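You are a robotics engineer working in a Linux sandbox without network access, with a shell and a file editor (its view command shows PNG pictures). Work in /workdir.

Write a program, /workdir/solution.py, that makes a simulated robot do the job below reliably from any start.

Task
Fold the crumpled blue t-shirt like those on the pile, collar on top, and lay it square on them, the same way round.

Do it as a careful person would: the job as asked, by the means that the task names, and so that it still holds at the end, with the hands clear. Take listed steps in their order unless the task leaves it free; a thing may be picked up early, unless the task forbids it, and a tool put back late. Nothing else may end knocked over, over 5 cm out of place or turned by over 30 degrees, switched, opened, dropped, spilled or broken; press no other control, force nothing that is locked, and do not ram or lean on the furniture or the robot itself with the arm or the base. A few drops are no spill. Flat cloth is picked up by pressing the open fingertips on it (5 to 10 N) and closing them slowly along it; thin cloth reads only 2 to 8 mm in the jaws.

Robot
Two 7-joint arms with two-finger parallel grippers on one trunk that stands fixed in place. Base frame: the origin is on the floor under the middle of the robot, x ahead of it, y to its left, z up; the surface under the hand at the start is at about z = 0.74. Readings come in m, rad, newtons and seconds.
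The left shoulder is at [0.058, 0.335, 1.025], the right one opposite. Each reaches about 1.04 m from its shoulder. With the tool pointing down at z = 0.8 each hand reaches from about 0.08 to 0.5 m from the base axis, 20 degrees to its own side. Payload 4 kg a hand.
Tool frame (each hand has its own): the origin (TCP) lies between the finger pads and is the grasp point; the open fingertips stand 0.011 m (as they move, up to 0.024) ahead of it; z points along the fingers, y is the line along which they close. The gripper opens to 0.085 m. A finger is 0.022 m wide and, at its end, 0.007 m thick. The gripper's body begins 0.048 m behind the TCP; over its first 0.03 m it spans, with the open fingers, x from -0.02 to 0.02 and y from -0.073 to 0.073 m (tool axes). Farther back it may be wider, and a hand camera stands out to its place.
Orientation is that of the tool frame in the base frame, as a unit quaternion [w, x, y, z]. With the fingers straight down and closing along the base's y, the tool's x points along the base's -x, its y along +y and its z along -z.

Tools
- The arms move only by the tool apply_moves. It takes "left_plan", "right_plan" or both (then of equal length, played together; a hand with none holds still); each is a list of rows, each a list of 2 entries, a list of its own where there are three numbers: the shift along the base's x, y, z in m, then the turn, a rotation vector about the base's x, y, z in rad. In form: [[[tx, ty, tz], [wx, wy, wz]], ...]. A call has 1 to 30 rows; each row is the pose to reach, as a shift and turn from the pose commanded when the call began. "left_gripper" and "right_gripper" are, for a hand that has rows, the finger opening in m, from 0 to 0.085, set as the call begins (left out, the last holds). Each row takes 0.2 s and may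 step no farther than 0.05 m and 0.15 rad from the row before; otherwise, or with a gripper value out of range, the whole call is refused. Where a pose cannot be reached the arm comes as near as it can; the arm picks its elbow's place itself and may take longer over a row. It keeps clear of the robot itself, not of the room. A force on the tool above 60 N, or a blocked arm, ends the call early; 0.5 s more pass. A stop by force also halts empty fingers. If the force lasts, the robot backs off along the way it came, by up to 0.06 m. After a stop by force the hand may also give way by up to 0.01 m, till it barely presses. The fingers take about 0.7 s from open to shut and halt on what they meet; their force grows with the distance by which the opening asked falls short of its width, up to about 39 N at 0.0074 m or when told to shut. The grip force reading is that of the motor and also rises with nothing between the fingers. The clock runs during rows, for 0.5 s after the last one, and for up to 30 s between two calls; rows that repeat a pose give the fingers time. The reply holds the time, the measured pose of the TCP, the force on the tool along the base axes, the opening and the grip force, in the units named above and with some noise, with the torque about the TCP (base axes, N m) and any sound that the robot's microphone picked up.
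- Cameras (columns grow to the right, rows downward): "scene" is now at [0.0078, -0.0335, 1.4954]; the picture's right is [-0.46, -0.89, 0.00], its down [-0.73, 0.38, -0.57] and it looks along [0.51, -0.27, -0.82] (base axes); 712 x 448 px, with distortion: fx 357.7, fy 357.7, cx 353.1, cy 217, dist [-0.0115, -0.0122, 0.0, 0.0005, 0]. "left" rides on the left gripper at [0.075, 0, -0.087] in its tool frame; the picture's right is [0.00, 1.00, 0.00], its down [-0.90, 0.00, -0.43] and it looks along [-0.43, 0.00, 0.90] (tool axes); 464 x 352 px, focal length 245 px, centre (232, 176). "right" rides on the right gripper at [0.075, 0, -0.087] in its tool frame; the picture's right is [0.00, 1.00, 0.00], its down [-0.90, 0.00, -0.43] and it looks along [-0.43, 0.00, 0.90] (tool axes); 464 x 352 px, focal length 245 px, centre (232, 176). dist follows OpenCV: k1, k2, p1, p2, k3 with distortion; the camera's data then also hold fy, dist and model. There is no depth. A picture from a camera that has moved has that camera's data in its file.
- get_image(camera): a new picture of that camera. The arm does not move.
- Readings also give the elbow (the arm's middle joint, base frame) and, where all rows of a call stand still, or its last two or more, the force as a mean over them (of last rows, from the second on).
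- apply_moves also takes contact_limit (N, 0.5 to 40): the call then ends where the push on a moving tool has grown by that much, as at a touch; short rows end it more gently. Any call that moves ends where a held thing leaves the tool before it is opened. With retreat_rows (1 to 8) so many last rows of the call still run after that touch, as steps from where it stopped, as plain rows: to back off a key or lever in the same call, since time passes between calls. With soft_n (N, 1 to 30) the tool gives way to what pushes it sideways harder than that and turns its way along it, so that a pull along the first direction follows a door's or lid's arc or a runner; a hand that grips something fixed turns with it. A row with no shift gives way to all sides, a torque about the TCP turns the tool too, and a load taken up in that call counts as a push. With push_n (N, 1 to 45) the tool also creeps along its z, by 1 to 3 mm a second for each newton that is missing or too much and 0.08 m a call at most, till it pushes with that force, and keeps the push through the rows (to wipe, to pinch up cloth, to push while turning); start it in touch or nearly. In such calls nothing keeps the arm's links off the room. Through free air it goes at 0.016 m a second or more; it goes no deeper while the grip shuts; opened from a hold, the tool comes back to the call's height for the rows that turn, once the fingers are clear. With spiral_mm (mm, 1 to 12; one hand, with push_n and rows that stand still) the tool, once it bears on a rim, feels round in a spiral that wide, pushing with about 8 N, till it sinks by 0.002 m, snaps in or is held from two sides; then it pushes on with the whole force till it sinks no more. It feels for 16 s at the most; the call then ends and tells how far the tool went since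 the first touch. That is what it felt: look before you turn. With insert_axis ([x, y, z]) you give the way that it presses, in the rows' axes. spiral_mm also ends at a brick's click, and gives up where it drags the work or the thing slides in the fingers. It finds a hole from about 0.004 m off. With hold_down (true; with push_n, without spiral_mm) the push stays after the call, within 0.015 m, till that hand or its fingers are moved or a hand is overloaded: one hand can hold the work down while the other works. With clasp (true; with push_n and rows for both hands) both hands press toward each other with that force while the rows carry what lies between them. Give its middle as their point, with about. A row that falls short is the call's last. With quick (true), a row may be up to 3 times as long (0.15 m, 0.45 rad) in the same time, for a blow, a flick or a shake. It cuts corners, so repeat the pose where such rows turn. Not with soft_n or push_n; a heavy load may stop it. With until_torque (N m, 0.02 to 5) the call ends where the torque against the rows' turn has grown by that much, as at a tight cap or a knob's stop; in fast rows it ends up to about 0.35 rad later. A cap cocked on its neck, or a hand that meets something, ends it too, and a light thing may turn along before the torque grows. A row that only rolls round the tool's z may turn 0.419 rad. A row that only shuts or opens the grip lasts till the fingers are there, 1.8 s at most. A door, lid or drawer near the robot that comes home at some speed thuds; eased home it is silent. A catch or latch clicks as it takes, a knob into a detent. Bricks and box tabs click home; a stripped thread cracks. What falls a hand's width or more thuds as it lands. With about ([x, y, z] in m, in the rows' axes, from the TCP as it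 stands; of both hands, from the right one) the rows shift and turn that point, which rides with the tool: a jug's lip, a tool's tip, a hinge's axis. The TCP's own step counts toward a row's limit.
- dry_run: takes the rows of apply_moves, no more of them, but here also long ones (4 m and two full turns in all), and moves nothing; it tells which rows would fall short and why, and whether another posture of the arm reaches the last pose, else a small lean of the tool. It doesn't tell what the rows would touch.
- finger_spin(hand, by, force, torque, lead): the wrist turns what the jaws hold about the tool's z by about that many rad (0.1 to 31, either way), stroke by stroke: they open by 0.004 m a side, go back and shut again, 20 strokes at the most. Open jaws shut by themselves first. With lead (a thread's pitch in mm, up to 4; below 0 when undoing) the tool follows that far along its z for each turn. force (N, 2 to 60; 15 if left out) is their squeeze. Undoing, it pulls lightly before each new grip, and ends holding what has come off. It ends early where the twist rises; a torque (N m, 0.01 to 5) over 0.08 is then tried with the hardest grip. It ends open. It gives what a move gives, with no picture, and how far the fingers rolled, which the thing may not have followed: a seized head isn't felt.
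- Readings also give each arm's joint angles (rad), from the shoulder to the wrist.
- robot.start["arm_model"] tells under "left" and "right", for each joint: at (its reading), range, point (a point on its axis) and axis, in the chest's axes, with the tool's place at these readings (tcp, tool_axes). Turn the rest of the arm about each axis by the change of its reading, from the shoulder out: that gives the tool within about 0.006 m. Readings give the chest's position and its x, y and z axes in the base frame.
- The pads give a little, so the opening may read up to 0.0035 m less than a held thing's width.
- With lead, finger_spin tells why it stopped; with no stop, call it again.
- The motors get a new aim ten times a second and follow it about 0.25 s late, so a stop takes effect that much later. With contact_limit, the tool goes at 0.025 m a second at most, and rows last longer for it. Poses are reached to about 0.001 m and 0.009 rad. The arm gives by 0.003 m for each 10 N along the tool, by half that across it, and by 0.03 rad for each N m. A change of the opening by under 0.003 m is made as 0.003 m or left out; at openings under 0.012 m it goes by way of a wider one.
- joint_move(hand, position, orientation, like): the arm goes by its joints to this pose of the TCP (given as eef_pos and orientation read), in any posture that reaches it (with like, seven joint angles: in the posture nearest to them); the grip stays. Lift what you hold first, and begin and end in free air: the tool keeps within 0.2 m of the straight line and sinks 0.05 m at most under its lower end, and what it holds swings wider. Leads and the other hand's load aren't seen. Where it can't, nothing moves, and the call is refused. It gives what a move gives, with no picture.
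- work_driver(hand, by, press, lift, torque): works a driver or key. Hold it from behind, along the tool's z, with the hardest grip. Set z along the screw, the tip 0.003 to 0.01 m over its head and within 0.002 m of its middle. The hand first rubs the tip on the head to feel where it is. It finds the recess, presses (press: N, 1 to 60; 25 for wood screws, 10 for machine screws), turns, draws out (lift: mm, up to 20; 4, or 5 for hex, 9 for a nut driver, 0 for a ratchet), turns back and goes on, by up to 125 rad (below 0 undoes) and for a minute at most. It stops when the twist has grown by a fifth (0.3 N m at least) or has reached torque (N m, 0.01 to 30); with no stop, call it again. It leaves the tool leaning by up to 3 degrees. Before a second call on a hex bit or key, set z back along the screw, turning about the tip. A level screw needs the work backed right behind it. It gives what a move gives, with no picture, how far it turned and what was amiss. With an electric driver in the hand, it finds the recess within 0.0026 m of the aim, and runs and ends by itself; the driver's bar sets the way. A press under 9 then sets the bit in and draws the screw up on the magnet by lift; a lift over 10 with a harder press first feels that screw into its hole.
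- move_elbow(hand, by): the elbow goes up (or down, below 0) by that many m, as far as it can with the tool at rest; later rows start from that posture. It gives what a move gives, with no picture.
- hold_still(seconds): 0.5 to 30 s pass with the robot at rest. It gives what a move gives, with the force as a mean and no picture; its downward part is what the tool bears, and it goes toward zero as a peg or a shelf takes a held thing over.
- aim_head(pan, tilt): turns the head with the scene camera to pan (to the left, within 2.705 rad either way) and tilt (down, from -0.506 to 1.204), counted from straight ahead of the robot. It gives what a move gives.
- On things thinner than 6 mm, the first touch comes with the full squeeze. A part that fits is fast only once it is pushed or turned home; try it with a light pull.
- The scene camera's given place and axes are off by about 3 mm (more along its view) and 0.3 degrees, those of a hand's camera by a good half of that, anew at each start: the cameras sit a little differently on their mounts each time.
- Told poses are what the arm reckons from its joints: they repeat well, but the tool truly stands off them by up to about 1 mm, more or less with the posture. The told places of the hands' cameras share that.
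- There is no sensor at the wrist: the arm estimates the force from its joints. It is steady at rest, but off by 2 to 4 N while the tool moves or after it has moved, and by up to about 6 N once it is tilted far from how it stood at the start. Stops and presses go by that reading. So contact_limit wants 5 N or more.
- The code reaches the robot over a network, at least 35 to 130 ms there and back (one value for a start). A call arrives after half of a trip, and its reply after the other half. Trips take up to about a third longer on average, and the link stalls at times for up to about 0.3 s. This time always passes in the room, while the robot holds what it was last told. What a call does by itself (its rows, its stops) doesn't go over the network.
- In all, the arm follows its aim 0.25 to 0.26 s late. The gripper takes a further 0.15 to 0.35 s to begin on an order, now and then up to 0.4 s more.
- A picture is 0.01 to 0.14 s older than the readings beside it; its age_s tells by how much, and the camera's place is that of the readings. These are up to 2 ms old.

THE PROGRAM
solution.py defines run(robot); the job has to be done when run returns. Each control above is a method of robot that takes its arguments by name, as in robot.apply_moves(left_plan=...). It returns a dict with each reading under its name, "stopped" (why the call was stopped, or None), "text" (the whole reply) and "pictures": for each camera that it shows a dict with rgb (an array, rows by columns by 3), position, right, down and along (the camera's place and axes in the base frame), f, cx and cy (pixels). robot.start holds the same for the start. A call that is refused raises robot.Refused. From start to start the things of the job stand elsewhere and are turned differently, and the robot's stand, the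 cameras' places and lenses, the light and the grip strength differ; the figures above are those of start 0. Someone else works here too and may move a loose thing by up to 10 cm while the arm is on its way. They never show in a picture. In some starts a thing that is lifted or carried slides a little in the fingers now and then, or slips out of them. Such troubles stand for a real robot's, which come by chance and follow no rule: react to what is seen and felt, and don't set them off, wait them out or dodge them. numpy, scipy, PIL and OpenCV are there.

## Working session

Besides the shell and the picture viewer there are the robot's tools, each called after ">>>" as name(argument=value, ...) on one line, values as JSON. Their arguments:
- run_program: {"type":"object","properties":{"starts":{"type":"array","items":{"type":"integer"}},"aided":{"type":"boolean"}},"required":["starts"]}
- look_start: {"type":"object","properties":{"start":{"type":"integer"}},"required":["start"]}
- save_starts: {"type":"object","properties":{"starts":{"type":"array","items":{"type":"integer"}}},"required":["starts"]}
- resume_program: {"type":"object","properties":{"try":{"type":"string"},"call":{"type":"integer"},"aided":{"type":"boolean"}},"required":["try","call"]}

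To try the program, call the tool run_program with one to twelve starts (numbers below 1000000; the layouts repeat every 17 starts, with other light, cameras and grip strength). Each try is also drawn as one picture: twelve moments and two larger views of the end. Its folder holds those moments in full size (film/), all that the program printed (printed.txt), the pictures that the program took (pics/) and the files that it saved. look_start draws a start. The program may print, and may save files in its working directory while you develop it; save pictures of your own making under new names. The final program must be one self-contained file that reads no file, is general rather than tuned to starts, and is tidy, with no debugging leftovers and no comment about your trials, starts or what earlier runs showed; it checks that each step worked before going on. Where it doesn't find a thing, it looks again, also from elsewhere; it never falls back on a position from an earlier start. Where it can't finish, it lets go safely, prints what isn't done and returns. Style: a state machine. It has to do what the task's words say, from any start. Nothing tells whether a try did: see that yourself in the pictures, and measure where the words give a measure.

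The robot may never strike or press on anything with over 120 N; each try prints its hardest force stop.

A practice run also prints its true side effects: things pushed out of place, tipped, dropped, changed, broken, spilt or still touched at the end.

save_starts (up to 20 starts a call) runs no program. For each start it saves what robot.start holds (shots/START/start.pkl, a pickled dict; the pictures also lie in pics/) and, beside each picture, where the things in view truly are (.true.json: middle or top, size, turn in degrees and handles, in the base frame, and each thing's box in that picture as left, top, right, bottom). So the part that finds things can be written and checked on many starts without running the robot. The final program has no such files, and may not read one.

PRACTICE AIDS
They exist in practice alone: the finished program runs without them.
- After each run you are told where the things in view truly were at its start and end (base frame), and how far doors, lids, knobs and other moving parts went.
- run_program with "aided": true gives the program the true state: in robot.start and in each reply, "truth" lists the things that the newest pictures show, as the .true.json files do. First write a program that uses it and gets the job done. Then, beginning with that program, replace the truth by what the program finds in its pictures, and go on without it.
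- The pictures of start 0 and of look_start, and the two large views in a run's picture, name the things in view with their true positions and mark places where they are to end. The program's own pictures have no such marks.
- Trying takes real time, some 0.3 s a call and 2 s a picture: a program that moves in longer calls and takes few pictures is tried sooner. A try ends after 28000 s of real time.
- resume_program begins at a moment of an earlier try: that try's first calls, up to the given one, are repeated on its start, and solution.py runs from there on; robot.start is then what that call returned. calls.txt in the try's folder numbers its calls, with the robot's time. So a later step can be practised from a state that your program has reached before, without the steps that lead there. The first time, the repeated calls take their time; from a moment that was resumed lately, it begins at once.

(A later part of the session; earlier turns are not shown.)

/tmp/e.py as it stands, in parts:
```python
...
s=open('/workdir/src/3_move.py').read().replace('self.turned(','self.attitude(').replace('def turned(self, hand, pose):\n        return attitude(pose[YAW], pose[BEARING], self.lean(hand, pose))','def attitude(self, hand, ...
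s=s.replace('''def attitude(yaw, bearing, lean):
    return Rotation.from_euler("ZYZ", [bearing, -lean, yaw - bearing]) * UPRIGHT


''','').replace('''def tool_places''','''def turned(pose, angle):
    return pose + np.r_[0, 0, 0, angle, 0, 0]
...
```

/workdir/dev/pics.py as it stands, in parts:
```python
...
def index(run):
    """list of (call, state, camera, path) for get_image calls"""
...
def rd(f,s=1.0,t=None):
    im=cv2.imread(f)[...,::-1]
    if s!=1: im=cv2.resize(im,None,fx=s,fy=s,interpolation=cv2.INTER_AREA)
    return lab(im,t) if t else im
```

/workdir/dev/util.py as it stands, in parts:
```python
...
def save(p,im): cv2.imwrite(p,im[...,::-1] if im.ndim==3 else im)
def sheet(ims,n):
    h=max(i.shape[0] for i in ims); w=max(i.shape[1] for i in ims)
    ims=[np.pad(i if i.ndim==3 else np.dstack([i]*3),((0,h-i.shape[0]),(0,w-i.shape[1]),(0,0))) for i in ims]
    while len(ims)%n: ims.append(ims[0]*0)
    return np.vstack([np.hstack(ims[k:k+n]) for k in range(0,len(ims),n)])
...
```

```bash
cd /workdir && cat dev/ps.py dev/vs.py dev/pics.py; sed -n '/===== lay_by_hem/,/SETBACK/p' runs/013_start1/log.txt | cut -c1-420 | head -50; python dev/ps.py 013 lay_by_hem scene all 0.6 3 1
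```

```text
"""ps.py RUNPREFIX state camera k [scale] [cols] [starts..]: k-th picture of that camera in the first such state of each start"""
import sys; sys.path.insert(0,'/workdir/dev')
from vs import *
a=sys.argv; ims=[]
for d in runs(a[1]):
    if a[7:] and d.split('start')[-1] not in a[7:]: continue
    I=[x for x in index(d.split('/')[-1]) if x[1]==a[2]]
    if not I: continue
    I=[x for x in I if x[2]==I[0][2] and x[3] in a[3].split(',')]
    I=I if a[4]=='all' else [I[int(k)] for k in a[4].split(',') if int(k)<len(I)]
    ims+=[rd(x[4],float(a[5]) if a[5:] else 0.75,d.split('start')[-1]+f' #{x[0]} {x[3]}') for x in I]
save('/tmp/s.png',sheet(ims,int(a[6]) if a[6:] else 3)); print(len(ims))
"""vs.py RUNPREFIX name [k] : sheet of the k-th v*_name.png of every start"""
import sys; sys.path.insert(0,'/workdir/dev')
from pics import *
def runs(p): return sorted(glob.glob(f'/workdir/runs/{p}_start*'),key=lambda d:int(d.split('start')[-1]))
if __name__=='__main__':
    ims=[]
    for d in runs(sys.argv[1]):
        fs=sorted(glob.glob(f'{d}/v*_{sys.argv[2]}.png'))
        fs=fs if len(sys.argv)<4 else fs[int(sys.argv[3]):][:1]
        ims+=[rd(f,1,d.split('start')[-1]+' '+f.split('/')[-1][:4]) for f in fs]
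    save('/tmp/s.png',sheet(ims,3)); print(len(ims),ims[0].shape)
"""helpers: map call numbers to picture files"""
import re, glob, cv2, numpy as np, sys
sys.path.insert(0,'/workdir/dev')
from util import *
def index(run):
    """list of (call, state, camera, path) for get_image calls"""
    d=f'/workdir/runs/{run}'; out=[]; st=None; k=0
    for l in open(d+'/log.txt'):
        if l.startswith('====='): st=l.split()[1]; k+=1
        m=re.match(r' #(\d+) pic (\w+)',l)
        if m: out.append([int(m[1]),st,k,m[2]])
    files=[f for f in sorted(glob.glob(d+'/pics/*.png'))]
    files=files[len(files)-len(out):]
    return [o+[f] for o,f in zip(out,files)]
def lab(im,t):
    im=np.ascontiguousarray(im); cv2.putText(im,t,(3,14),0,0.5,(0,0,0),3); cv2.putText(im,t,(3,14),0,0.5,(255,255,0),1); return im
def rd(f,s=1.0,t=None):
    im=cv2.imread(f)[...,::-1]
    if s!=1: im=cv2.resize(im,None,fx=s,fy=s,interpolation=cv2.INTER_AREA)
    return lab(im,t) if t else im
===== lay_by_hem call 78.0 wall 1593.7903
 #79 apply_moves l16,r16 real 123 t=125.7 | [0.62  0.394 0.704] F[-1.5, -3.6, -1.8] w0.0036 e0.33 | [ 0.621 -0.043  0.703] F[-3.1, 1.9, -2.1] w0.0032 e-0.34 
 #80 hold_still  real 34 t=127.3 | [0.62  0.394 0.704] F[-1.0, -3.0, -1.2] w0.0036 e0.33 | [ 0.621 -0.043  0.703] F[-3.2, 2.0, -2.3] w0.0032 e-0.34 
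 #81 pic scene {'centre': [0.644, 0.185, 1.135], 'top_z': 1.461, 'corners': [[0.7, -0.07, 0.92], [0.702, 0.449, 0.935], [0.622, 0.422, 1.449], [0.607, -0.042, 1.444]], 'own_corners': [[0.622, -0.031, 1.426], [0.625, 0.399, 1.424], [0.645, 0.419, 0.931], [0.642, -0.049, 0.915]], 'neck': [0.65, 0.189, 0.841]} 
 #82 apply_moves l7,r7 real 69 t=130.2 | [0.738 0.396 0.535] F[-1.9, -3.0, 0.3] w0.0036 e0.36 | [ 0.738 -0.043  0.535] F[-2.7, 2.6, -2.5] w0.0028 e-0.29 
 #83 pic scene {'centre': [0.758, 0.186, 0.971], 'top_z': 1.292, 'corners': [[0.783, -0.08, 0.748], [0.782, 0.463, 0.768], [0.756, 0.463, 0.773], [0.738, -0.077, 0.758]], 'own_corners': [[0.742, -0.03, 1.259], [0.745, 0.401, 1.256], [0.743, 0.414, 0.764], [0.735, -0.039, 0.75]], 'neck': [0.847, 0.188, 0.742]} 
 #84 apply_moves l19,r19 real 114 t=135.0 | [0.358 0.4   0.19 ] F[0.6, -2.4, -0.2] w0.0032 e0.34 | [ 0.358 -0.044  0.192] F[0.4, 4.1, 0.8] w0.0028 e-0.26 
 #85 pic scene {'centre': [0.567, 0.184, 0.779], 'top_z': 0.944, 'corners': [[0.768, -0.081, 0.761], [0.754, 0.465, 0.762], [0.339, 0.408, 0.924], [0.347, -0.053, 0.916]], 'own_corners': [[0.34, -0.041, 0.917], [0.342, 0.402, 0.912], [0.718, 0.417, 0.741], [0.728, -0.046, 0.741]], 'neck': [0.847, 0.188, 0.742]} 
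MIDLAY 0.9025 0.8625 0.8661 <[0.18  0.168] 1.6 [-1.  1. -1.]> 0.5275
 #86 apply_moves l14,r14 real 86 t=138.7 | [0.585 0.396 0.706] F[-1.6, -4.7, -0.1] w0.0032 e0.33 | [ 0.585 -0.044  0.703] F[-3.9, 2.0, -2.1] w0.0024 e-0.34 
 #87 hold_still  real 23 t=140.2 | [0.585 0.396 0.705] F[-1.6, -4.7, -0.1] w0.0032 e0.33 | [ 0.584 -0.044  0.703] F[-4.0, 2.1, -2.3] w0.0024 e-0.34 
 #88 pic scene {'centre': [0.609, 0.189, 1.133], 'top_z': 1.462, 'corners': [[0.664, -0.069, 0.914], [0.66, 0.462, 0.935], [0.589, 0.424, 1.449], [0.569, -0.043, 1.444]], 'own_corners': [[0.588, -0.027, 1.425], [0.587, 0.401, 1.426], [0.612, 0.419, 0.935], [0.611, -0.043, 0.918]], 'neck': [0.629, 0.192, 0.839]} 
 #89 apply_moves l7,r7 real 66 t=143.6 | [0.732 0.396 0.536] F[-1.7, -1.6, -0.4] w0.0032 e0.38 | [ 0.733 -0.044  0.537] F[-3.4, 2.8, -1.8] w0.0024 e-0.29 
 #90 pic scene {'centre': [0.75, 0.187, 0.969], 'top_z': 1.293, 'corners': [[0.789, -0.08, 0.75], [0.769, 0.468, 0.766], [0.743, 0.465, 0.768], [0.752, -0.08, 0.766]], 'own_corners': [[0.74, -0.027, 1.259], [0.734, 0.403, 1.257], [0.73, 0.415, 0.767], [0.742, -0.045, 0.753]], 'neck': [0.837, 0.189, 0.742]} 
 #91 apply_moves l19,r19 real 106 t=149.1 | [0.358 0.399 0.19 ] F[0.5, -1.6, -0.7] w0.0032 e0.33 | [ 0.358 -0.044  0.19 ] F[0.2, 3.7, 0.4] w0.0024 e-0.25 
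 #92 pic scene {'centre': [0.559, 0.185, 0.776], 'top_z': 0.944, 'corners': [[0.759, -0.086, 0.767], [0.749, 0.469, 0.764], [0.339, 0.407, 0.914], [0.351, -0.057, 0.904]], 'own_corners': [[0.342, -0.041, 0.905], [0.344, 0.409, 0.902], [0.725, 0.418, 0.741], [0.727, -0.044, 0.741]], 'neck': [0.838, 0.189, 0.742]} 
MIDLAY 0.9025 0.855 0.8564 <[0.171 0.161] 2.0 [-1.  1. -1.]> 0.4225
 #93 apply_moves l13,r13 real 49 t=152.5 | [0.539 0.398 0.704] F[-0.7, -4.0, -2.0] w0.0028 e0.37 | [ 0.54  -0.045  0.704] F[-3.2, 2.0, -2.8] w0.0024 e-0.36 
 #94 hold_still  real 16 t=154.1 | [0.539 0.398 0.705] F[-0.6, -3.8, -1.7] w0.0028 e0.37 | [ 0.54  -0.044  0.704] F[-3.2, 1.9, -3.1] w0.0024 e-0.36 
 #95 pic scene {'centre': [0.563, 0.195, 1.129], 'top_z': 1.461, 'corners': [[0.618, 0.467, 0.932], [0.543, 0.424, 1.446], [0.524, -0.043, 1.444], [0.598, -0.069, 0.908]], 'own_corners': [[0.549, -0.024, 1.42], [0.537, 0.413, 1.422], [0.569, 0.422, 0.931], [0.552, -0.025, 0.913]], 'neck': [0.586, 0.199, 0.837]} 
 #96 apply_moves l7,r7 real 50 t=158.3 | [0.726 0.397 0.537] F[-1.9, -3.9, 0.6] w0.0028 e0.38 | [ 0.725 -0.044  0.537] F[-3.7, 0.8, -2.6] w0.0024 e-0.30 
 #97 pic scene {'centre': [0.744, 0.193, 0.965], 'top_z': 1.293, 'corners': [[0.776, -0.079, 0.745], [0.782, 0.473, 0.765], [0.756, 0.47, 0.767], [0.737, -0.071, 0.757]], 'own_corners': [[0.738, -0.025, 1.253], [0.725, 0.413, 1.254], [0.742, 0.42, 0.764], [0.725, -0.037, 0.746]], 'neck': [0.832, 0.193, 0.742]} 
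 #98 apply_moves l19,r19 real 76 t=164.1 | [0.357 0.398 0.189] F[0.7, -1.3, -0.2] w0.0028 e0.34 | [ 0.357 -0.044  0.191] F[1.0, 2.5, 0.4] w0.0024 e-0.25 
 #99 pic scene {'centre': [0.557, 0.191, 0.774], 'top_z': 0.943, 'corners': [[0.754, -0.08, 0.765], [0.754, 0.468, 0.769], [0.335, 0.415, 0.91], [0.339, -0.042, 0.92]], 'own_corners': [[0.344, -0.032, 0.899], [0.335, 0.415, 0.91], [0.72, 0.424, 0.741], [0.719, -0.035, 0.741]], 'neck': [0.833, 0.193, 0.742]} 
MIDLAY 0.9025 0.85 0.8521 <[0.166 0.17 ] 1.7 [-1.  1. -1.]> 0.4075
SETBACK the shirt does not swing far enough
===== lay_by_hem call 173.0 wall 3868.5831
 #174 apply_moves l16,r16 real 72 t=279.9 | [0.621 0.396 0.704] F[-2.9, -2.5, -1.9] w0.0036 e0.33 | [ 0.621 -0.044  0.702] F[-2.7, 2.6, -1.9] w0.0024 e-0.34 
 #175 hold_still  real 21 t=281.5 | [0.621 0.396 0.703] F[-3.1, -2.4, -1.8] w0.0036 e0.33 | [ 0.62  -0.044  0.702] F[-2.9, 2.4, -1.9] w0.0024 e-0.34 
 #176 pic scene {'centre': [0.643, 0.18, 1.155], 'top_z': 1.469, 'corners': [[0.687, -0.096, 0.96], [0.68, 0.437, 0.942], [0.607, 0.413, 0.968], [0.614, -0.055, 1.447]], 'own_corners': [[0.615, -0.039, 1.427], [0.625, 0.414, 1.422], [0.625, 0.418, 0.956], [0.645, -0.081, 0.954]], 'neck': [0.647, 0.17, 0.861]} 
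 #177 apply_moves l7,r7 real 43 t=284.1 | [0.737 0.396 0.536] F[-1.2, -3.4, 0.7] w0.0036 e0.36 | [ 0.737 -0.044  0.535] F[-3.7, 1.8, -1.4] w0.0024 e-0.28 
 #178 pic scene {'centre': [0.758, 0.179, 0.991], 'top_z': 1.302, 'corners': [[0.797, -0.094, 0.809], [0.784, 0.465, 0.786], [0.732, 0.418, 0.799], [0.751, -0.101, 0.794]], 'own_corners': [[0.737, -0.038, 1.259], [0.74, 0.415, 1.256], [0.751, 0.425, 0.789], [0.743, -0.078, 0.79]], 'neck': [0.827, 0.167, 0.742]} 
 #179 apply_moves l19,r19 real 68 t=288.9 | [0.358 0.399 0.189] F[0.0, 0.4, 1.3] w0.0036 e0.34 | [ 0.358 -0.044  0.191] F[0.2, 2.1, 0.9] w0.0024 e-0.27 
 #180 pic scene {'centre': [0.551, 0.179, 0.78], 'top_z': 0.945, 'corners': [[0.723, -0.111, 0.75], [0.734, 0.474, 0.746], [0.34, 0.41, 0.921], [0.341, -0.041, 0.909]], 'own_corners': [[0.344, -0.04, 0.919], [0.342, 0.409, 0.908], [0.715, 0.431, 0.741], [0.695, -0.068, 0.741]], 'neck': [0.827, 0.167, 0.742]} 
MIDLAY 0.9025 0.845 0.845 <[0.159 0.166] -0.4 [-1.  1. -1.]> 0.4475
 #181 apply_moves l14,r14 real 56 t=292.6 | [0.565 0.398 0.705] F[-2.1, -3.2, -2.1] w0.0036 e0.33 | [ 0.566 -0.044  0.705] F[-3.5, 3.1, -3.0] w0.0024 e-0.35 
 #182 hold_still  real 15 t=294.2 | [0.565 0.398 0.705] F[-2.3, -3.3, -2.0] w0.0036 e0.33 | [ 0.566 -0.044  0.705] F[-3.6, 3.2, -3.1] w0.0024 e-0.35 
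 #183 pic scene {'centre': [0.593, 0.182, 1.155], 'top_z': 1.47, 'corners': [[0.648, -0.091, 0.968], [0.639, 0.464, 0.953], [0.574, 0.424, 1.468], [0.56, -0.056, 1.449]], 'own_corners': [[0.568, -0.031, 1.43], [0.569, 0.416, 1.424], [0.604, 0.432, 0.949], [0.595, -0.065, 0.956]], 'neck': [0.602, 0.171, 0.86]} 
 #184 apply_moves l7,r7 real 32 t=296.9 | [0.729 0.397 0.536] F[-3.4, -1.9, -1.1] w0.0036 e0.36 | [ 0.727 -0.044  0.536] F[-3.9, 0.6, -1.8] w0.0024 e-0.28 
 #185 pic scene {'centre': [0.748, 0.18, 0.99], 'top_z': 1.301, 'corners': [[0.777, -0.1, 0.804], [0.774, 0.464, 0.793], [0.761, 0.46, 0.793], [0.739, -0.098, 0.813]], 'own_corners': [[0.732, -0.032, 1.261], [0.732, 0.415, 1.255], [0.749, 0.426, 0.78], [0.738, -0.062, 0.791]], 'neck': [0.815, 0.167, 0.742]} 
 #186 apply_moves l19,r19 real 62 t=301.7 | [0.358 0.398 0.19 ] F[-0.1, -0.5, 0.8] w0.0036 e0.34 | [ 0.358 -0.044  0.19 ] F[0.5, 2.2, 0.8] w0.0024 e-0.27 
 #187 pic scene {'centre': [0.542, 0.179, 0.78], 'top_z': 0.945, 'corners': [[0.718, -0.111, 0.753], [0.724, 0.476, 0.749], [0.341, 0.408, 0.919], [0.341, -0.037, 0.913]], 'own_corners': [[0.352, -0.034, 0.915], [0.343, 0.409, 0.906], [0.715, 0.431, 0.741], [0.704, -0.067, 0.741]], 'neck': [0.815, 0.168, 0.742]} 
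MIDLAY 0.9025 0.8325 0.8328 <[0.147 0.162] -0.1 [-1.  1. -1.]> 0.4425
 #188 apply_moves l13,r13 real 46 t=305.3 | [0.502 0.396 0.706] F[-0.4, -4.0, -1.2] w0.0036 e0.33 | [ 0.503 -0.044  0.706] F[-2.9, 1.9, -3.5] w0.0024 e-0.36 
 #189 hold_still  real 14 t=306.8 | [0.502 0.396 0.706] F[-0.3, -3.6, -1.3] w0.0036 e0.33 | [ 0.503 -0.044  0.706] F[-3.1, 1.6, -3.7] w0.0024 e-0.36 
 #190 pic scene {'centre': [0.531, 0.184, 1.154], 'top_z': 1.471, 'corners': [[0.589, -0.089, 0.964], [0.576, 0.469, 0.953], [0.513, 0.424, 1.468], [0.499, -0.055, 1.449]], 'own_corners': [[0.507, -0.029, 1.431], [0.506, 0.415, 1.425], [0.541, 0.438, 0.948], [0.538, -0.066, 0.954]], 'neck': [0.539, 0.174, 0.859]} 
 #191 apply_moves l7,r7 real 34 t=309.8 | [0.719 0.397 0.536] F[-2.1, -3.3, -0.8] w0.0036 e0.36 | [ 0.718 -0.043  0.536] F[-3.0, 1.3, -0.9] w0.0024 e-0.29 
 #192 pic scene {'centre': [0.736, 0.181, 0.988], 'top_z': 1.302, 'corners': [[0.763, -0.108, 0.799], [0.769, 0.467, 0.782], [0.757, 0.467, 0.784], [0.741, -0.111, 0.803]], 'own_corners': [[0.726, -0.031, 1.261], [0.723, 0.415, 1.255], [0.737, 0.436, 0.78], [0.729, -0.076, 0.79]], 'neck': [0.795, 0.171, 0.742]} 
 #193 apply_moves l19,r19 real 62 t=314.7 | [0.357 0.398 0.189] F[-1.4, 0.3, -1.2] w0.0036 e0.34 | [ 0.358 -0.044  0.19 ] F[0.4, 2.7, 1.6] w0.0024 e-0.26 
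 #194 pic scene {'centre': [0.529, 0.18, 0.779], 'top_z': 0.944, 'corners': [[0.705, -0.111, 0.758], [0.706, 0.479, 0.751], [0.337, 0.41, 0.914], [0.341, -0.038, 0.91]], 'own_corners': [[0.351, -0.034, 0.913], [0.337, 0.41, 0.914], [0.699, 0.437, 0.741], [0.702, -0.076, 0.741]], 'neck': [0.796, 0.172, 0.742]} 
10
```

View /tmp/s.png

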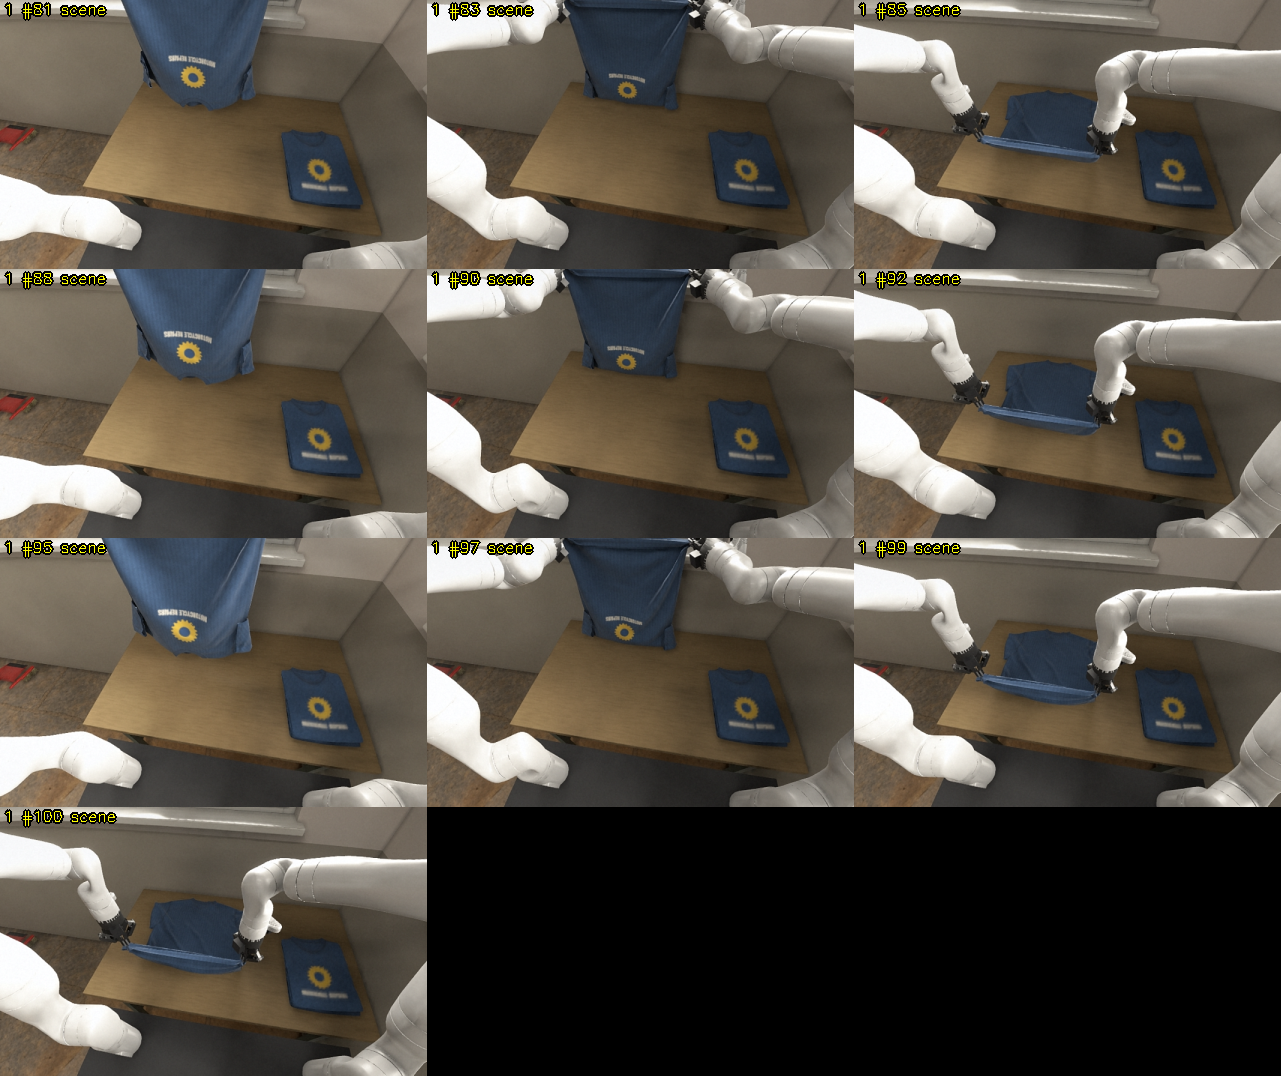

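```bash
cd /workdir && python - <<'E'
import sys; sys.path.insert(0,'dev')
from pics import *
for r in ('013_start16','013_start8'):
    I=index(r)
    k=[i for i,x in enumerate(I) if x[1]=='fold_sleeves'][0]
    J=[x for x in I[k-6:] if x[3]=='scene' and x[1] in('lay_by_hem','fold_sleeves','fold_hem','fetch_pile')]
    print(len(J))
    save(f'/tmp/{r}.png',sheet([rd(x[4],0.62,f'#{x[0]} {x[1]}') for x in J[:24]],4))
E
```

```text
21
20
```

View /tmp/013_start16.png

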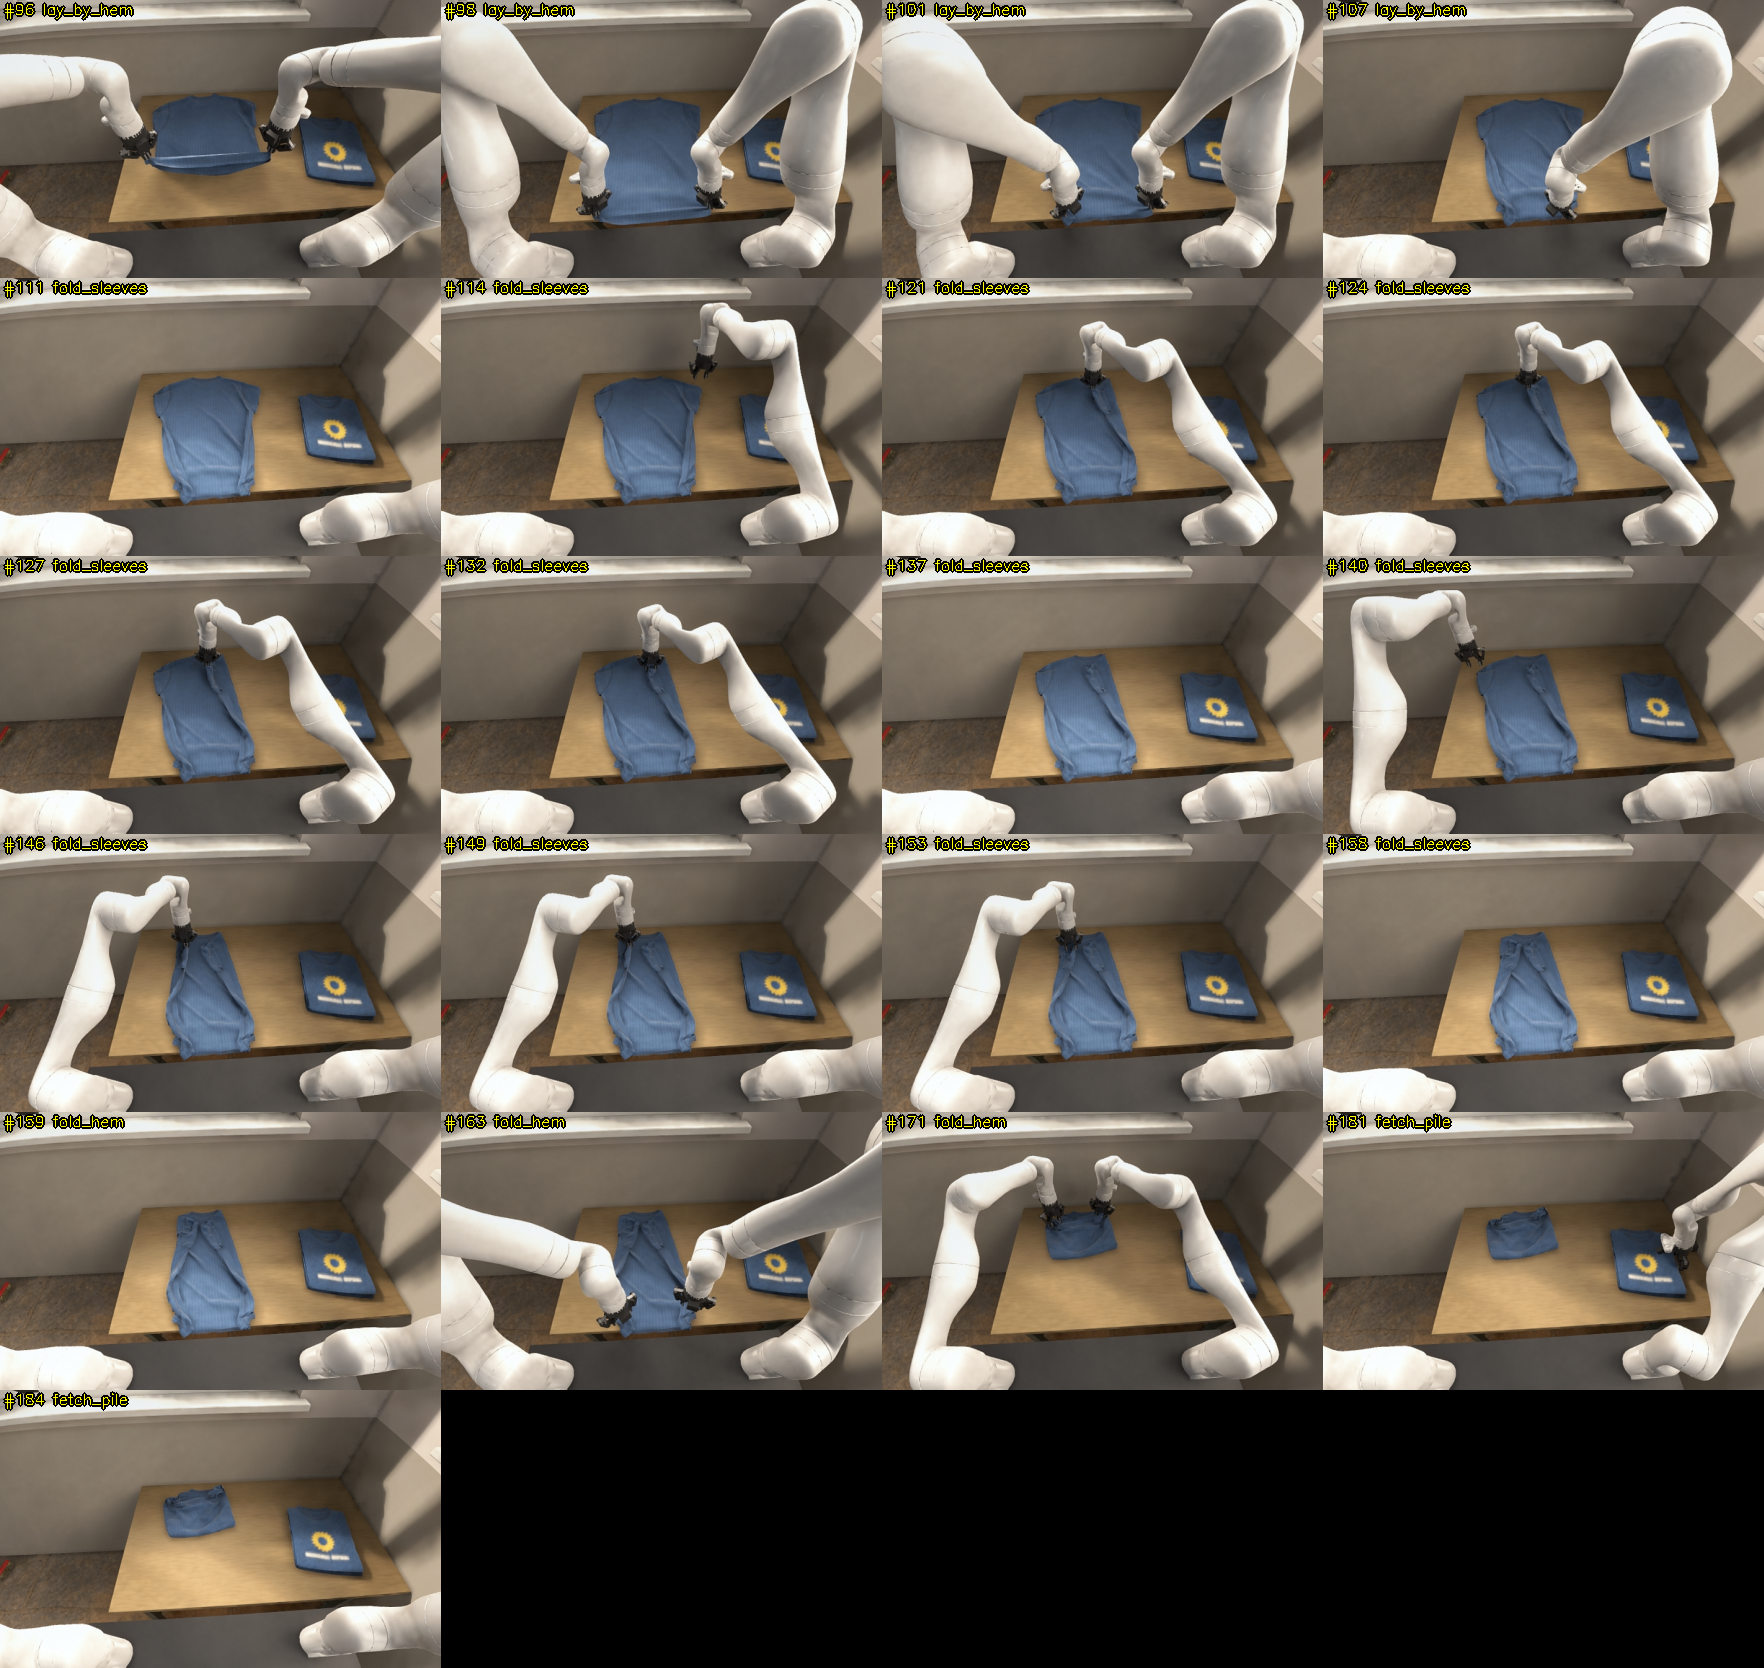

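```bash
cd /workdir && python - <<'E'
import sys; sys.path.insert(0,'dev')
from pics import *
ims=[]
for r in ('013_start16','013_start8'):
    I=index(r)
    J=[x for x in I if x[3]=='scene' and x[1] in('turn_over','stack','check_stack')]
    print(len(J))
    ims+=[rd(x[4],0.62,f'{r[-2:]} #{x[0]} {x[1]}') for x in J[:8]]
save('/tmp/s.png',sheet(ims,4))
E
sed -n '/===== turn_over/,/===== check_stack/p' runs/013_start16/log.txt | cut -c1-330
```

```text
8
6
===== turn_over call 184.0 wall 3195.0253
 #185 pic scene {'centre': [0.668, 0.052, 0.753], 'top_z': 0.805, 'corners': [[0.855, -0.042, 0.742], [0.764, 0.236, 0.758], [0.52, 0.203, 0.76], [0.557, -0.11, 0.751]], 'own_corners': [[0.75, -0.014, 0.782], [0.746, 0.198, 0.779], [0.719, 0.133, 0.751], [0.717, 0.01, 0.749]], 'neck': [0.831, 0.032, 0.742]} 
INSPECT packet <[0.173 0.051] 8.9 [-0.091  0.22   0.322]> -> <[ 0.166 -0.052] 8.1 [-0.219  0.12   0.371]> out 0.0193 in 0.0196 size [0.3385, 0.3149]
 #186 apply_moves r12 real 4 t=270.6 | [0.558 0.328 0.619] F[0.0, 0.9, -1.4] w0.0399 e0.34 | [0.525 0.185 0.069] F[-2.0, -1.0, 2.3] w0.0604 e-0.08 
 #187 apply_moves l15 real 4 t=274.3 | [ 0.564 -0.08   0.06 ] F[2.0, 0.2, 1.3] w0.0601 e0.17 | [0.525 0.185 0.069] F[-1.1, -0.1, 2.0] w0.0604 e-0.08 
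 #188 pic right  
 #189 pic left  
 #190 pic scene {'centre': [0.668, 0.052, 0.753], 'top_z': 0.805, 'corners': [[0.855, -0.042, 0.742], [0.764, 0.236, 0.758], [0.52, 0.203, 0.76], [0.557, -0.11, 0.751]], 'own_corners': [[0.75, -0.014, 0.782], [0.746, 0.198, 0.779], [0.719, 0.133, 0.751], [0.717, 0.01, 0.749]], 'neck': [0.831, 0.032, 0.742]} 
 #191 apply_moves r2,l2 real 11 t=275.6 | [ 0.563 -0.08   0.011] F[3.4, 1.3, 2.2] w0.0601 e0.16 | [0.525 0.186 0.019] F[-0.1, -1.1, 2.4] w0.0604 e-0.06 
 #192 apply_moves r2,l2 real 16 t=276.5 | [ 0.564 -0.081  0.007] F[2.5, 1.1, 3.2] w0.0604 e0.16 | [0.529 0.186 0.017] F[-0.9, -1.4, 3.0] w0.0607 e-0.06 
 #193 apply_moves r1,l1 real 73 t=279.3 | [ 0.565 -0.078  0.01 ] F[1.4, 7.8, 10.1] w0.0083 e0.16 | [0.536 0.184 0.015] F[-0.8, -8.3, 7.0] w0.004 e-0.06 
 #194 pic right  
 #195 pic left  
 #196 apply_moves r13,l13 real 81 t=282.8 | [ 0.716 -0.093  0.39 ] F[-3.4, 5.5, -1.6] w0.0063 e0.12 | [0.585 0.136 0.393] F[2.2, -7.2, -1.3] w0.0036 e-0.21 
   miss 0.0089
 #197 hold_still  real 20 t=283.9 | [ 0.716 -0.093  0.39 ] F[-3.8, 5.7, -1.8] w0.0063 e0.12 | [0.585 0.136 0.393] F[2.2, -6.9, -1.2] w0.0036 e-0.21 
 #198 pic scene {'centre': [0.677, 0.015, 0.992], 'top_z': 1.158, 'corners': [[0.819, -0.098, 0.879], [0.616, 0.207, 0.852], [0.567, 0.159, 1.067], [0.748, -0.132, 0.869]], 'own_corners': [[0.815, -0.098, 0.849], [0.606, 0.208, 0.845], [0.612, 0.147, 0.868], [0.722, -0.043, 0.927]], 'neck': [0.703, -0.055, 0.824]} 
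 #199 apply_moves r28,l28 real 170 t=291.0 | [0.65  0.149 0.399] F[1.1, -3.3, -0.5] w0.0053 e0.30 | [ 0.644 -0.104  0.399] F[-1.2, 3.4, 0.3] w0.0033 e-0.40 
   miss 0.0104
 #200 hold_still  real 22 t=292.1 | [0.65  0.149 0.399] F[1.5, -3.5, -0.5] w0.0053 e0.30 | [ 0.644 -0.104  0.399] F[-0.5, 3.1, 0.2] w0.0033 e-0.40 
 #201 pic scene {'centre': [0.648, 0.03, 0.985], 'top_z': 1.156, 'corners': [[0.742, -0.126, 0.884], [0.692, 0.206, 0.875], [0.58, 0.186, 0.838], [0.607, -0.142, 0.85]], 'own_corners': [[0.591, 0.193, 0.803], [0.613, -0.144, 0.831], [0.635, -0.11, 0.873], [0.626, 0.1, 0.908]], 'neck': [0.652, 0.082, 0.831]} 
===== stack call 201.0 wall 3612.5794
   swivel right 30.8447
 #202 move_elbow  real 57 t=294.9 | [0.65  0.149 0.399] F[1.3, -3.5, -0.5] w0.0053 e0.30 | [ 0.644 -0.105  0.398] F[-0.1, 3.7, 0.7] w0.0033 e-0.31 
   swivel right 3.1809 [0.267, 0.257, -0.143, 1.436, 0.089, 0.768, 2.717]
 #203 apply_moves l22,r22 real 107 t=300.0 | [ 0.697 -0.404  0.407] F[-0.8, -5.6, 0.0] w0.0043 e0.05 | [ 0.657 -0.664  0.39 ] F[1.5, 6.8, 2.4] w0.0033 e-0.42 
 #204 pic scene {'centre': [0.684, -0.528, 0.986], 'top_z': 1.157, 'corners': [[0.773, -0.365, 0.896], [0.646, -0.376, 0.877], [0.601, -0.685, 0.823], [0.739, -0.68, 0.88]], 'own_corners': [[0.657, -0.377, 0.8], [0.601, -0.685, 0.823], [0.644, -0.676, 0.858], [0.685, -0.461, 0.919]], 'neck': [0.708, -0.452, 0.844]} 
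 #205 apply_moves l22,r22 real 126 t=305.2 | [ 0.371 -0.345  0.066] F[1.4, -9.0, 1.8] w0.0043 e0.04 | [ 0.322 -0.611  0.051] F[3.2, 8.2, 6.5] w0.0033 e-0.49 
   miss 0.0068
 #206 hold_still  real 36 t=306.2 | [ 0.371 -0.345  0.066] F[1.5, -9.2, 1.9] w0.0043 e0.04 | [ 0.322 -0.611  0.051] F[3.1, 8.4, 6.3] w0.0033 e-0.49 
 #207 apply_moves l1,r1 real 73 t=308.7 | [ 0.37  -0.349  0.067] F[1.9, 0.2, -0.2] w0.0551 e0.04 | [ 0.322 -0.608  0.052] F[1.1, 0.2, 1.8] w0.0551 e-0.49 
 #208 pic scene {'centre': [0.482, -0.496, 0.784], 'top_z': 0.823, 'corners': [[0.575, -0.719, 0.758], [0.642, -0.34, 0.771], [0.349, -0.348, 0.791], [0.344, -0.641, 0.774]], 'own_corners': [[0.643, -0.379, 0.743], [0.568, -0.669, 0.761], [0.544, -0.716, 0.743], [0.558, -0.434, 0.784]], 'neck': [0.649, -0.445, 0.784]} 
 #209 pic left  
 #210 pic right  
 #211 apply_moves l5,r5 real 25 t=311.3 | [ 0.338 -0.329  0.176] F[1.6, 0.1, 0.0] w0.0551 e0.07 | [ 0.287 -0.609  0.166] F[0.1, 0.8, 0.5] w0.0551 e-0.40 
   miss 0.0112
 #212 hold_still  real 1 t=312.4 | [ 0.338 -0.328  0.176] F[1.7, 0.2, 0.0] w0.0551 e0.07 | [ 0.287 -0.609  0.166] F[0.1, 0.7, 0.4] w0.0551 e-0.40 
 #213 joint_move  real 9 t=321.2 | [ 0.338 -0.328  0.176] F[2.4, 0.4, 0.6] w0.0551 e0.07 | [ 0.558 -0.328  0.62 ] F[-1.8, -1.9, 1.3] w0.0551 e-0.33 
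 #214 apply_moves l5 real 2 t=323.1 | [ 0.285 -0.201  0.36 ] F[1.7, 0.3, 0.9] w0.0551 e0.24 | [ 0.558 -0.328  0.62 ] F[-0.7, -1.1, -0.2] w0.0551 e-0.33 
 #215 joint_move  real 6 t=328.4 | [0.559 0.329 0.619] F[1.6, -1.8, 0.4] w0.0551 e0.34 | [ 0.558 -0.329  0.62 ] F[-1.0, -1.0, 1.8] w0.0551 e-0.33 
===== check_stack call 215.0 wall 4068.1859
```

View /tmp/s.png

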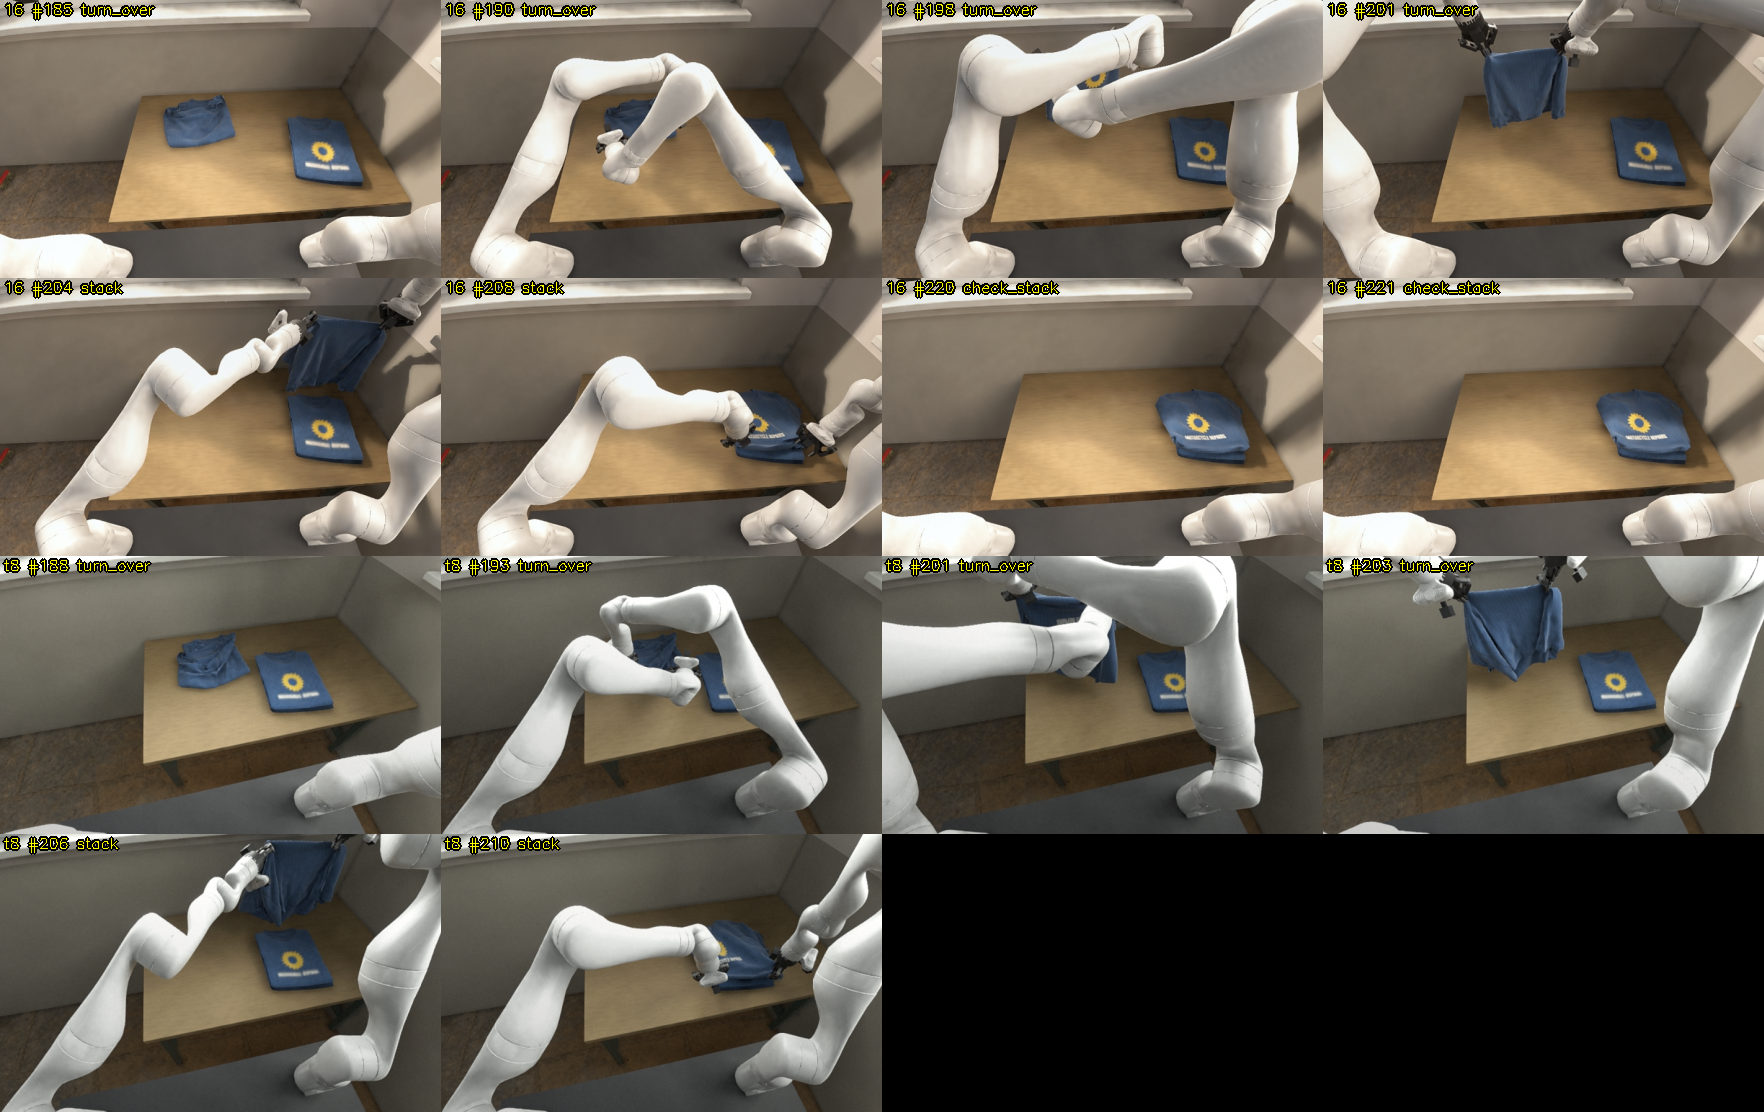

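```bash
cd /workdir && cat src_v2/6_*.py | grep -v '#dbg' | head -190; which gcc g++ cc clang tcc rustc go; python -c "import mujoco" ; python -c "import numba"; pip list 2>/dev/null | head -40; grep -n TABLES dev/mock.py | head -3
```

```text
    def take_hem(self):
        arms, view = self.arms, self.bench.look()
        face_up = view.shows_print()
        view.leave_out(Frame([view.edge()[:, 0].min() + 0.3, 0], 0))
        shirt = find_shirt(view, rad(np.arange(-32, 33, 8)))
        corners = {hand: find_corner(view, shirt.out(HEM * [-SIDE[hand], 1]), -SIDE[hand] * shirt.right - shirt.ahead)
                   for hand in HANDS}
        if any(corner is None or not self.on_table(corner) for corner in corners.values()):
            raise Setback("the hem does not lie on the table")
        if abs(np.linalg.norm(corners["left"] - corners["right"]) - 2 * HEM[0]) > 0.06:
            raise Setback("the hem does not lie open")
        inset = V['inset']
        self.pinch({hand: (corner + SIDE[hand] * inset[0] * shirt.right + inset[1] * shirt.ahead,
                           shirt.angle + SIDE[hand] * rad(V['ridge'])) for hand, corner in corners.items()},
                   view, opening=V['opening'])
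        self.span = 2 * (HEM[0] - inset[0]) + V['stretch']
        return self.lay_by_hem

    def lay_by_hem(self):
        """Held by its hem, the whole shirt lies down flat; what the table has no room for is folded back."""
        arms, bench, span = self.arms, self.bench, self.span
        yaws = {hand: arms.pose[hand][YAW] for hand in HANDS}
        bite = V['inset'][1]
        limit = min(bench.far - 0.05, *(arms.farthest(hand, self.apart(hand, span, 0.8, 0)[1], 0.935) for hand in HANDS))
        self.hang(span, LENGTH - bite, yaws)
        paths = {hand: [self.apart(hand, span, NEAREST + 0.09, LENGTH - bite - 0.04, yaws[hand])] for hand in HANDS}
        collar = max(bench.near - 0.01, NEAREST + 0.03)
        for rest, tautness in ((0.47, 0.07), (0.35, 0.07), (0.25, 0.05)):
            ahead, up = draped(rest, tautness)
            for hand in HANDS:
                paths[hand].append(self.apart(hand, span, collar + LENGTH - bite - rest + ahead, up, yaws[hand]))
        arms.move(paths, steady=True)
        view = bench.look()
        view.leave_out(Frame([collar + 0.38, 0], 0))
        shirt = find_shirt(view, rad([172, 180, 188]))
        cuff = np.clip(shirt.origin[0] - limit, 0.09, 0.2)
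        starts = {hand: shirt.out([SIDE[hand] * span / 2, bite]) for hand in HANDS}
        crease, (ahead, up) = Frame(shirt.out([0, cuff]), shirt.angle), draped(cuff - bite + 0.03)
        self.lower_flap(starts, crease, 0.012, [(0.03 - ahead, up)])
        self.shirt = shirt.folded(lower=cuff)
        return self.fold_sides

    # ------------------------------------------------------------ states: folding

    def carried(self, hand, place, height, turn=0.0):
        """A pose that keeps the held cloth headed as it is."""
        arms = self.arms
        return arms.standing(hand, arms.at(hand, place, height, yaw=arms.pose[hand][YAW] + turn), 0.035)

    def flap(self, hand, start, crease, level, rise=None):
        """The way over a crease, a frame that heads the way the flap goes: it neither drags the cloth nor slackens it."""
        along, reach = crease.into(start) * [1, -1]
        rise = rise or [(0.008 - reach, 0.025), (-0.25 * reach, 0.75 * reach + 0.01), (0, 0.75 * reach + 0.015)]
        fall = [(0.3 * reach, level + 0.7 * reach), (reach - 0.03, level + 0.02), (reach - 0.01, level)]
        return [self.carried(hand, crease.out([along, ahead]), up) for ahead, up in rise + fall]

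    def lower_flap(self, starts, crease, level, rise=None):
        self.arms.move({hand: self.flap(hand, start, crease, level, rise) for hand, start in starts.items()})
        self.let_go(list(starts), V['stroke'] * crease.ahead, opening=0.035)
        self.arms.park(list(starts))

    def inspect(self, height, what):
        """Find the partly folded shirt again and make sure that it has the shape it should."""
        view = self.bench.look(height)
        shirt = find_shirt(view, self.shirt.angle + rad(np.arange(-24, 25, 8)), self.shirt.folds)
        depth = shirt.depth(view.edge())
        if np.abs(depth).max() > 0.15:
            raise Setback(f"the {what} is not neat")
        self.shirt = shirt
        return view

    def side_crease(self, hand):
        return Frame(self.shirt.out([SIDE[hand] * self.bench.pile.size[0] / 2, 0]), self.shirt.angle + SIDE[hand] * np.pi / 2)

    def fold_sides(self):
        arms, view, shirt = self.arms, self.inspect(0.003, "shirt"), self.shirt
        along = shirt.folds[2] + min(shirt.folds[2] / 2, V['along'])
        starts = {hand: shirt.out([SIDE[hand] * (HEM[0] - V['inset'][1]), along]) for hand in HANDS}
        self.pinch({hand: (start, shirt.angle) for hand, start in starts.items()}, view, 0.005, V['opening'])
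        arms.move({hand: self.flap(hand, start, self.side_crease(hand), 0.016) for hand, start in starts.items()})
        self.let_go(opening=0.03)
        arms.park()
        return self.fold_sleeves

    def fold_sleeves(self):
        view, shirt = self.bench.look(), self.shirt
        tips = {hand: find_corner(view, shirt.out(TIP * [SIDE[hand], 1]), SIDE[hand] * shirt.right) for hand in HANDS}
        tips = {hand: tip for hand, tip in tips.items() if tip is not None}
        inward = {hand: -SIDE[hand] * 0.032 * shirt.right - 0.008 * shirt.ahead for hand in tips}
        self.pinch({hand: (tip + inward[hand], shirt.angle) for hand, tip in tips.items()}, view, opening=V['opening'])
        for hand in tips:
            self.lower_flap({hand: shirt.out(TIP * [SIDE[hand], 1]) + inward[hand]}, self.side_crease(hand), 0.016)
        half = self.bench.pile.size[0] / 2
        self.shirt = shirt.folded(-half, half, shirt.folds[2])
        return self.fold_hem

    def fold_hem(self):
        view, shirt = self.inspect(0.008, "strip"), self.shirt
        lower = LENGTH - self.bench.pile.size[1] - 0.02
        left, right, cuff = shirt.folds
        starts = {"left": shirt.out([right - 0.045, cuff + 0.02]), "right": shirt.out([left + 0.045, cuff + 0.02])}
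        if V['hem'] == 1 or any(start[0] > self.arms.farthest(hand, start[1], 0.945) for hand, start in starts.items()):
            start = shirt.out([(left + right) / 2, cuff + 0.02])
            starts = {nearer_hand(start): start}
        self.pinch({hand: (start, shirt.angle) for hand, start in starts.items()}, view, 0.01, 0.05)
        self.lower_flap(starts, Frame(shirt.out([0, lower]), shirt.angle), 0.028)
        self.shirt = shirt.folded(left, right, lower)
        return self.turn_over

6:TABLES=[(.344,.546),(.194,.594),(.2,.711),(.398,.495),(.359,.354),(.254,.15),(.251,.651),(.392,.252),(.302,.207),(.239,.198),(.398,.294),(.302,.309),(.242,.561),(.392,.3),(.338,.351),(.401,.6),(.191,.396)]
10:        s.start=load_start(i); s.x0,s.yl=TABLES[i]; s.pile=Box(PILES[i],rad([8,-8,0][i%3]),(0.28,0.345))which: no gcc in (/usr/local/sbin:/usr/local/bin:/usr/sbin:/usr/bin:/sbin:/bin)
which: no g++ in (/usr/local/sbin:/usr/local/bin:/usr/sbin:/usr/bin:/sbin:/bin)
which: no cc in (/usr/local/sbin:/usr/local/bin:/usr/sbin:/usr/bin:/sbin:/bin)
which: no clang in (/usr/local/sbin:/usr/local/bin:/usr/sbin:/usr/bin:/sbin:/bin)
which: no tcc in (/usr/local/sbin:/usr/local/bin:/usr/sbin:/usr/bin:/sbin:/bin)
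which: no rustc in (/usr/local/sbin:/usr/local/bin:/usr/sbin:/usr/bin:/sbin:/bin)
which: no go in (/usr/local/sbin:/usr/local/bin:/usr/sbin:/usr/bin:/sbin:/bin)
Traceback (most recent call last):
  File "<string>", line 1, in <module>
    import numba
ModuleNotFoundError: No module named 'numba'
```

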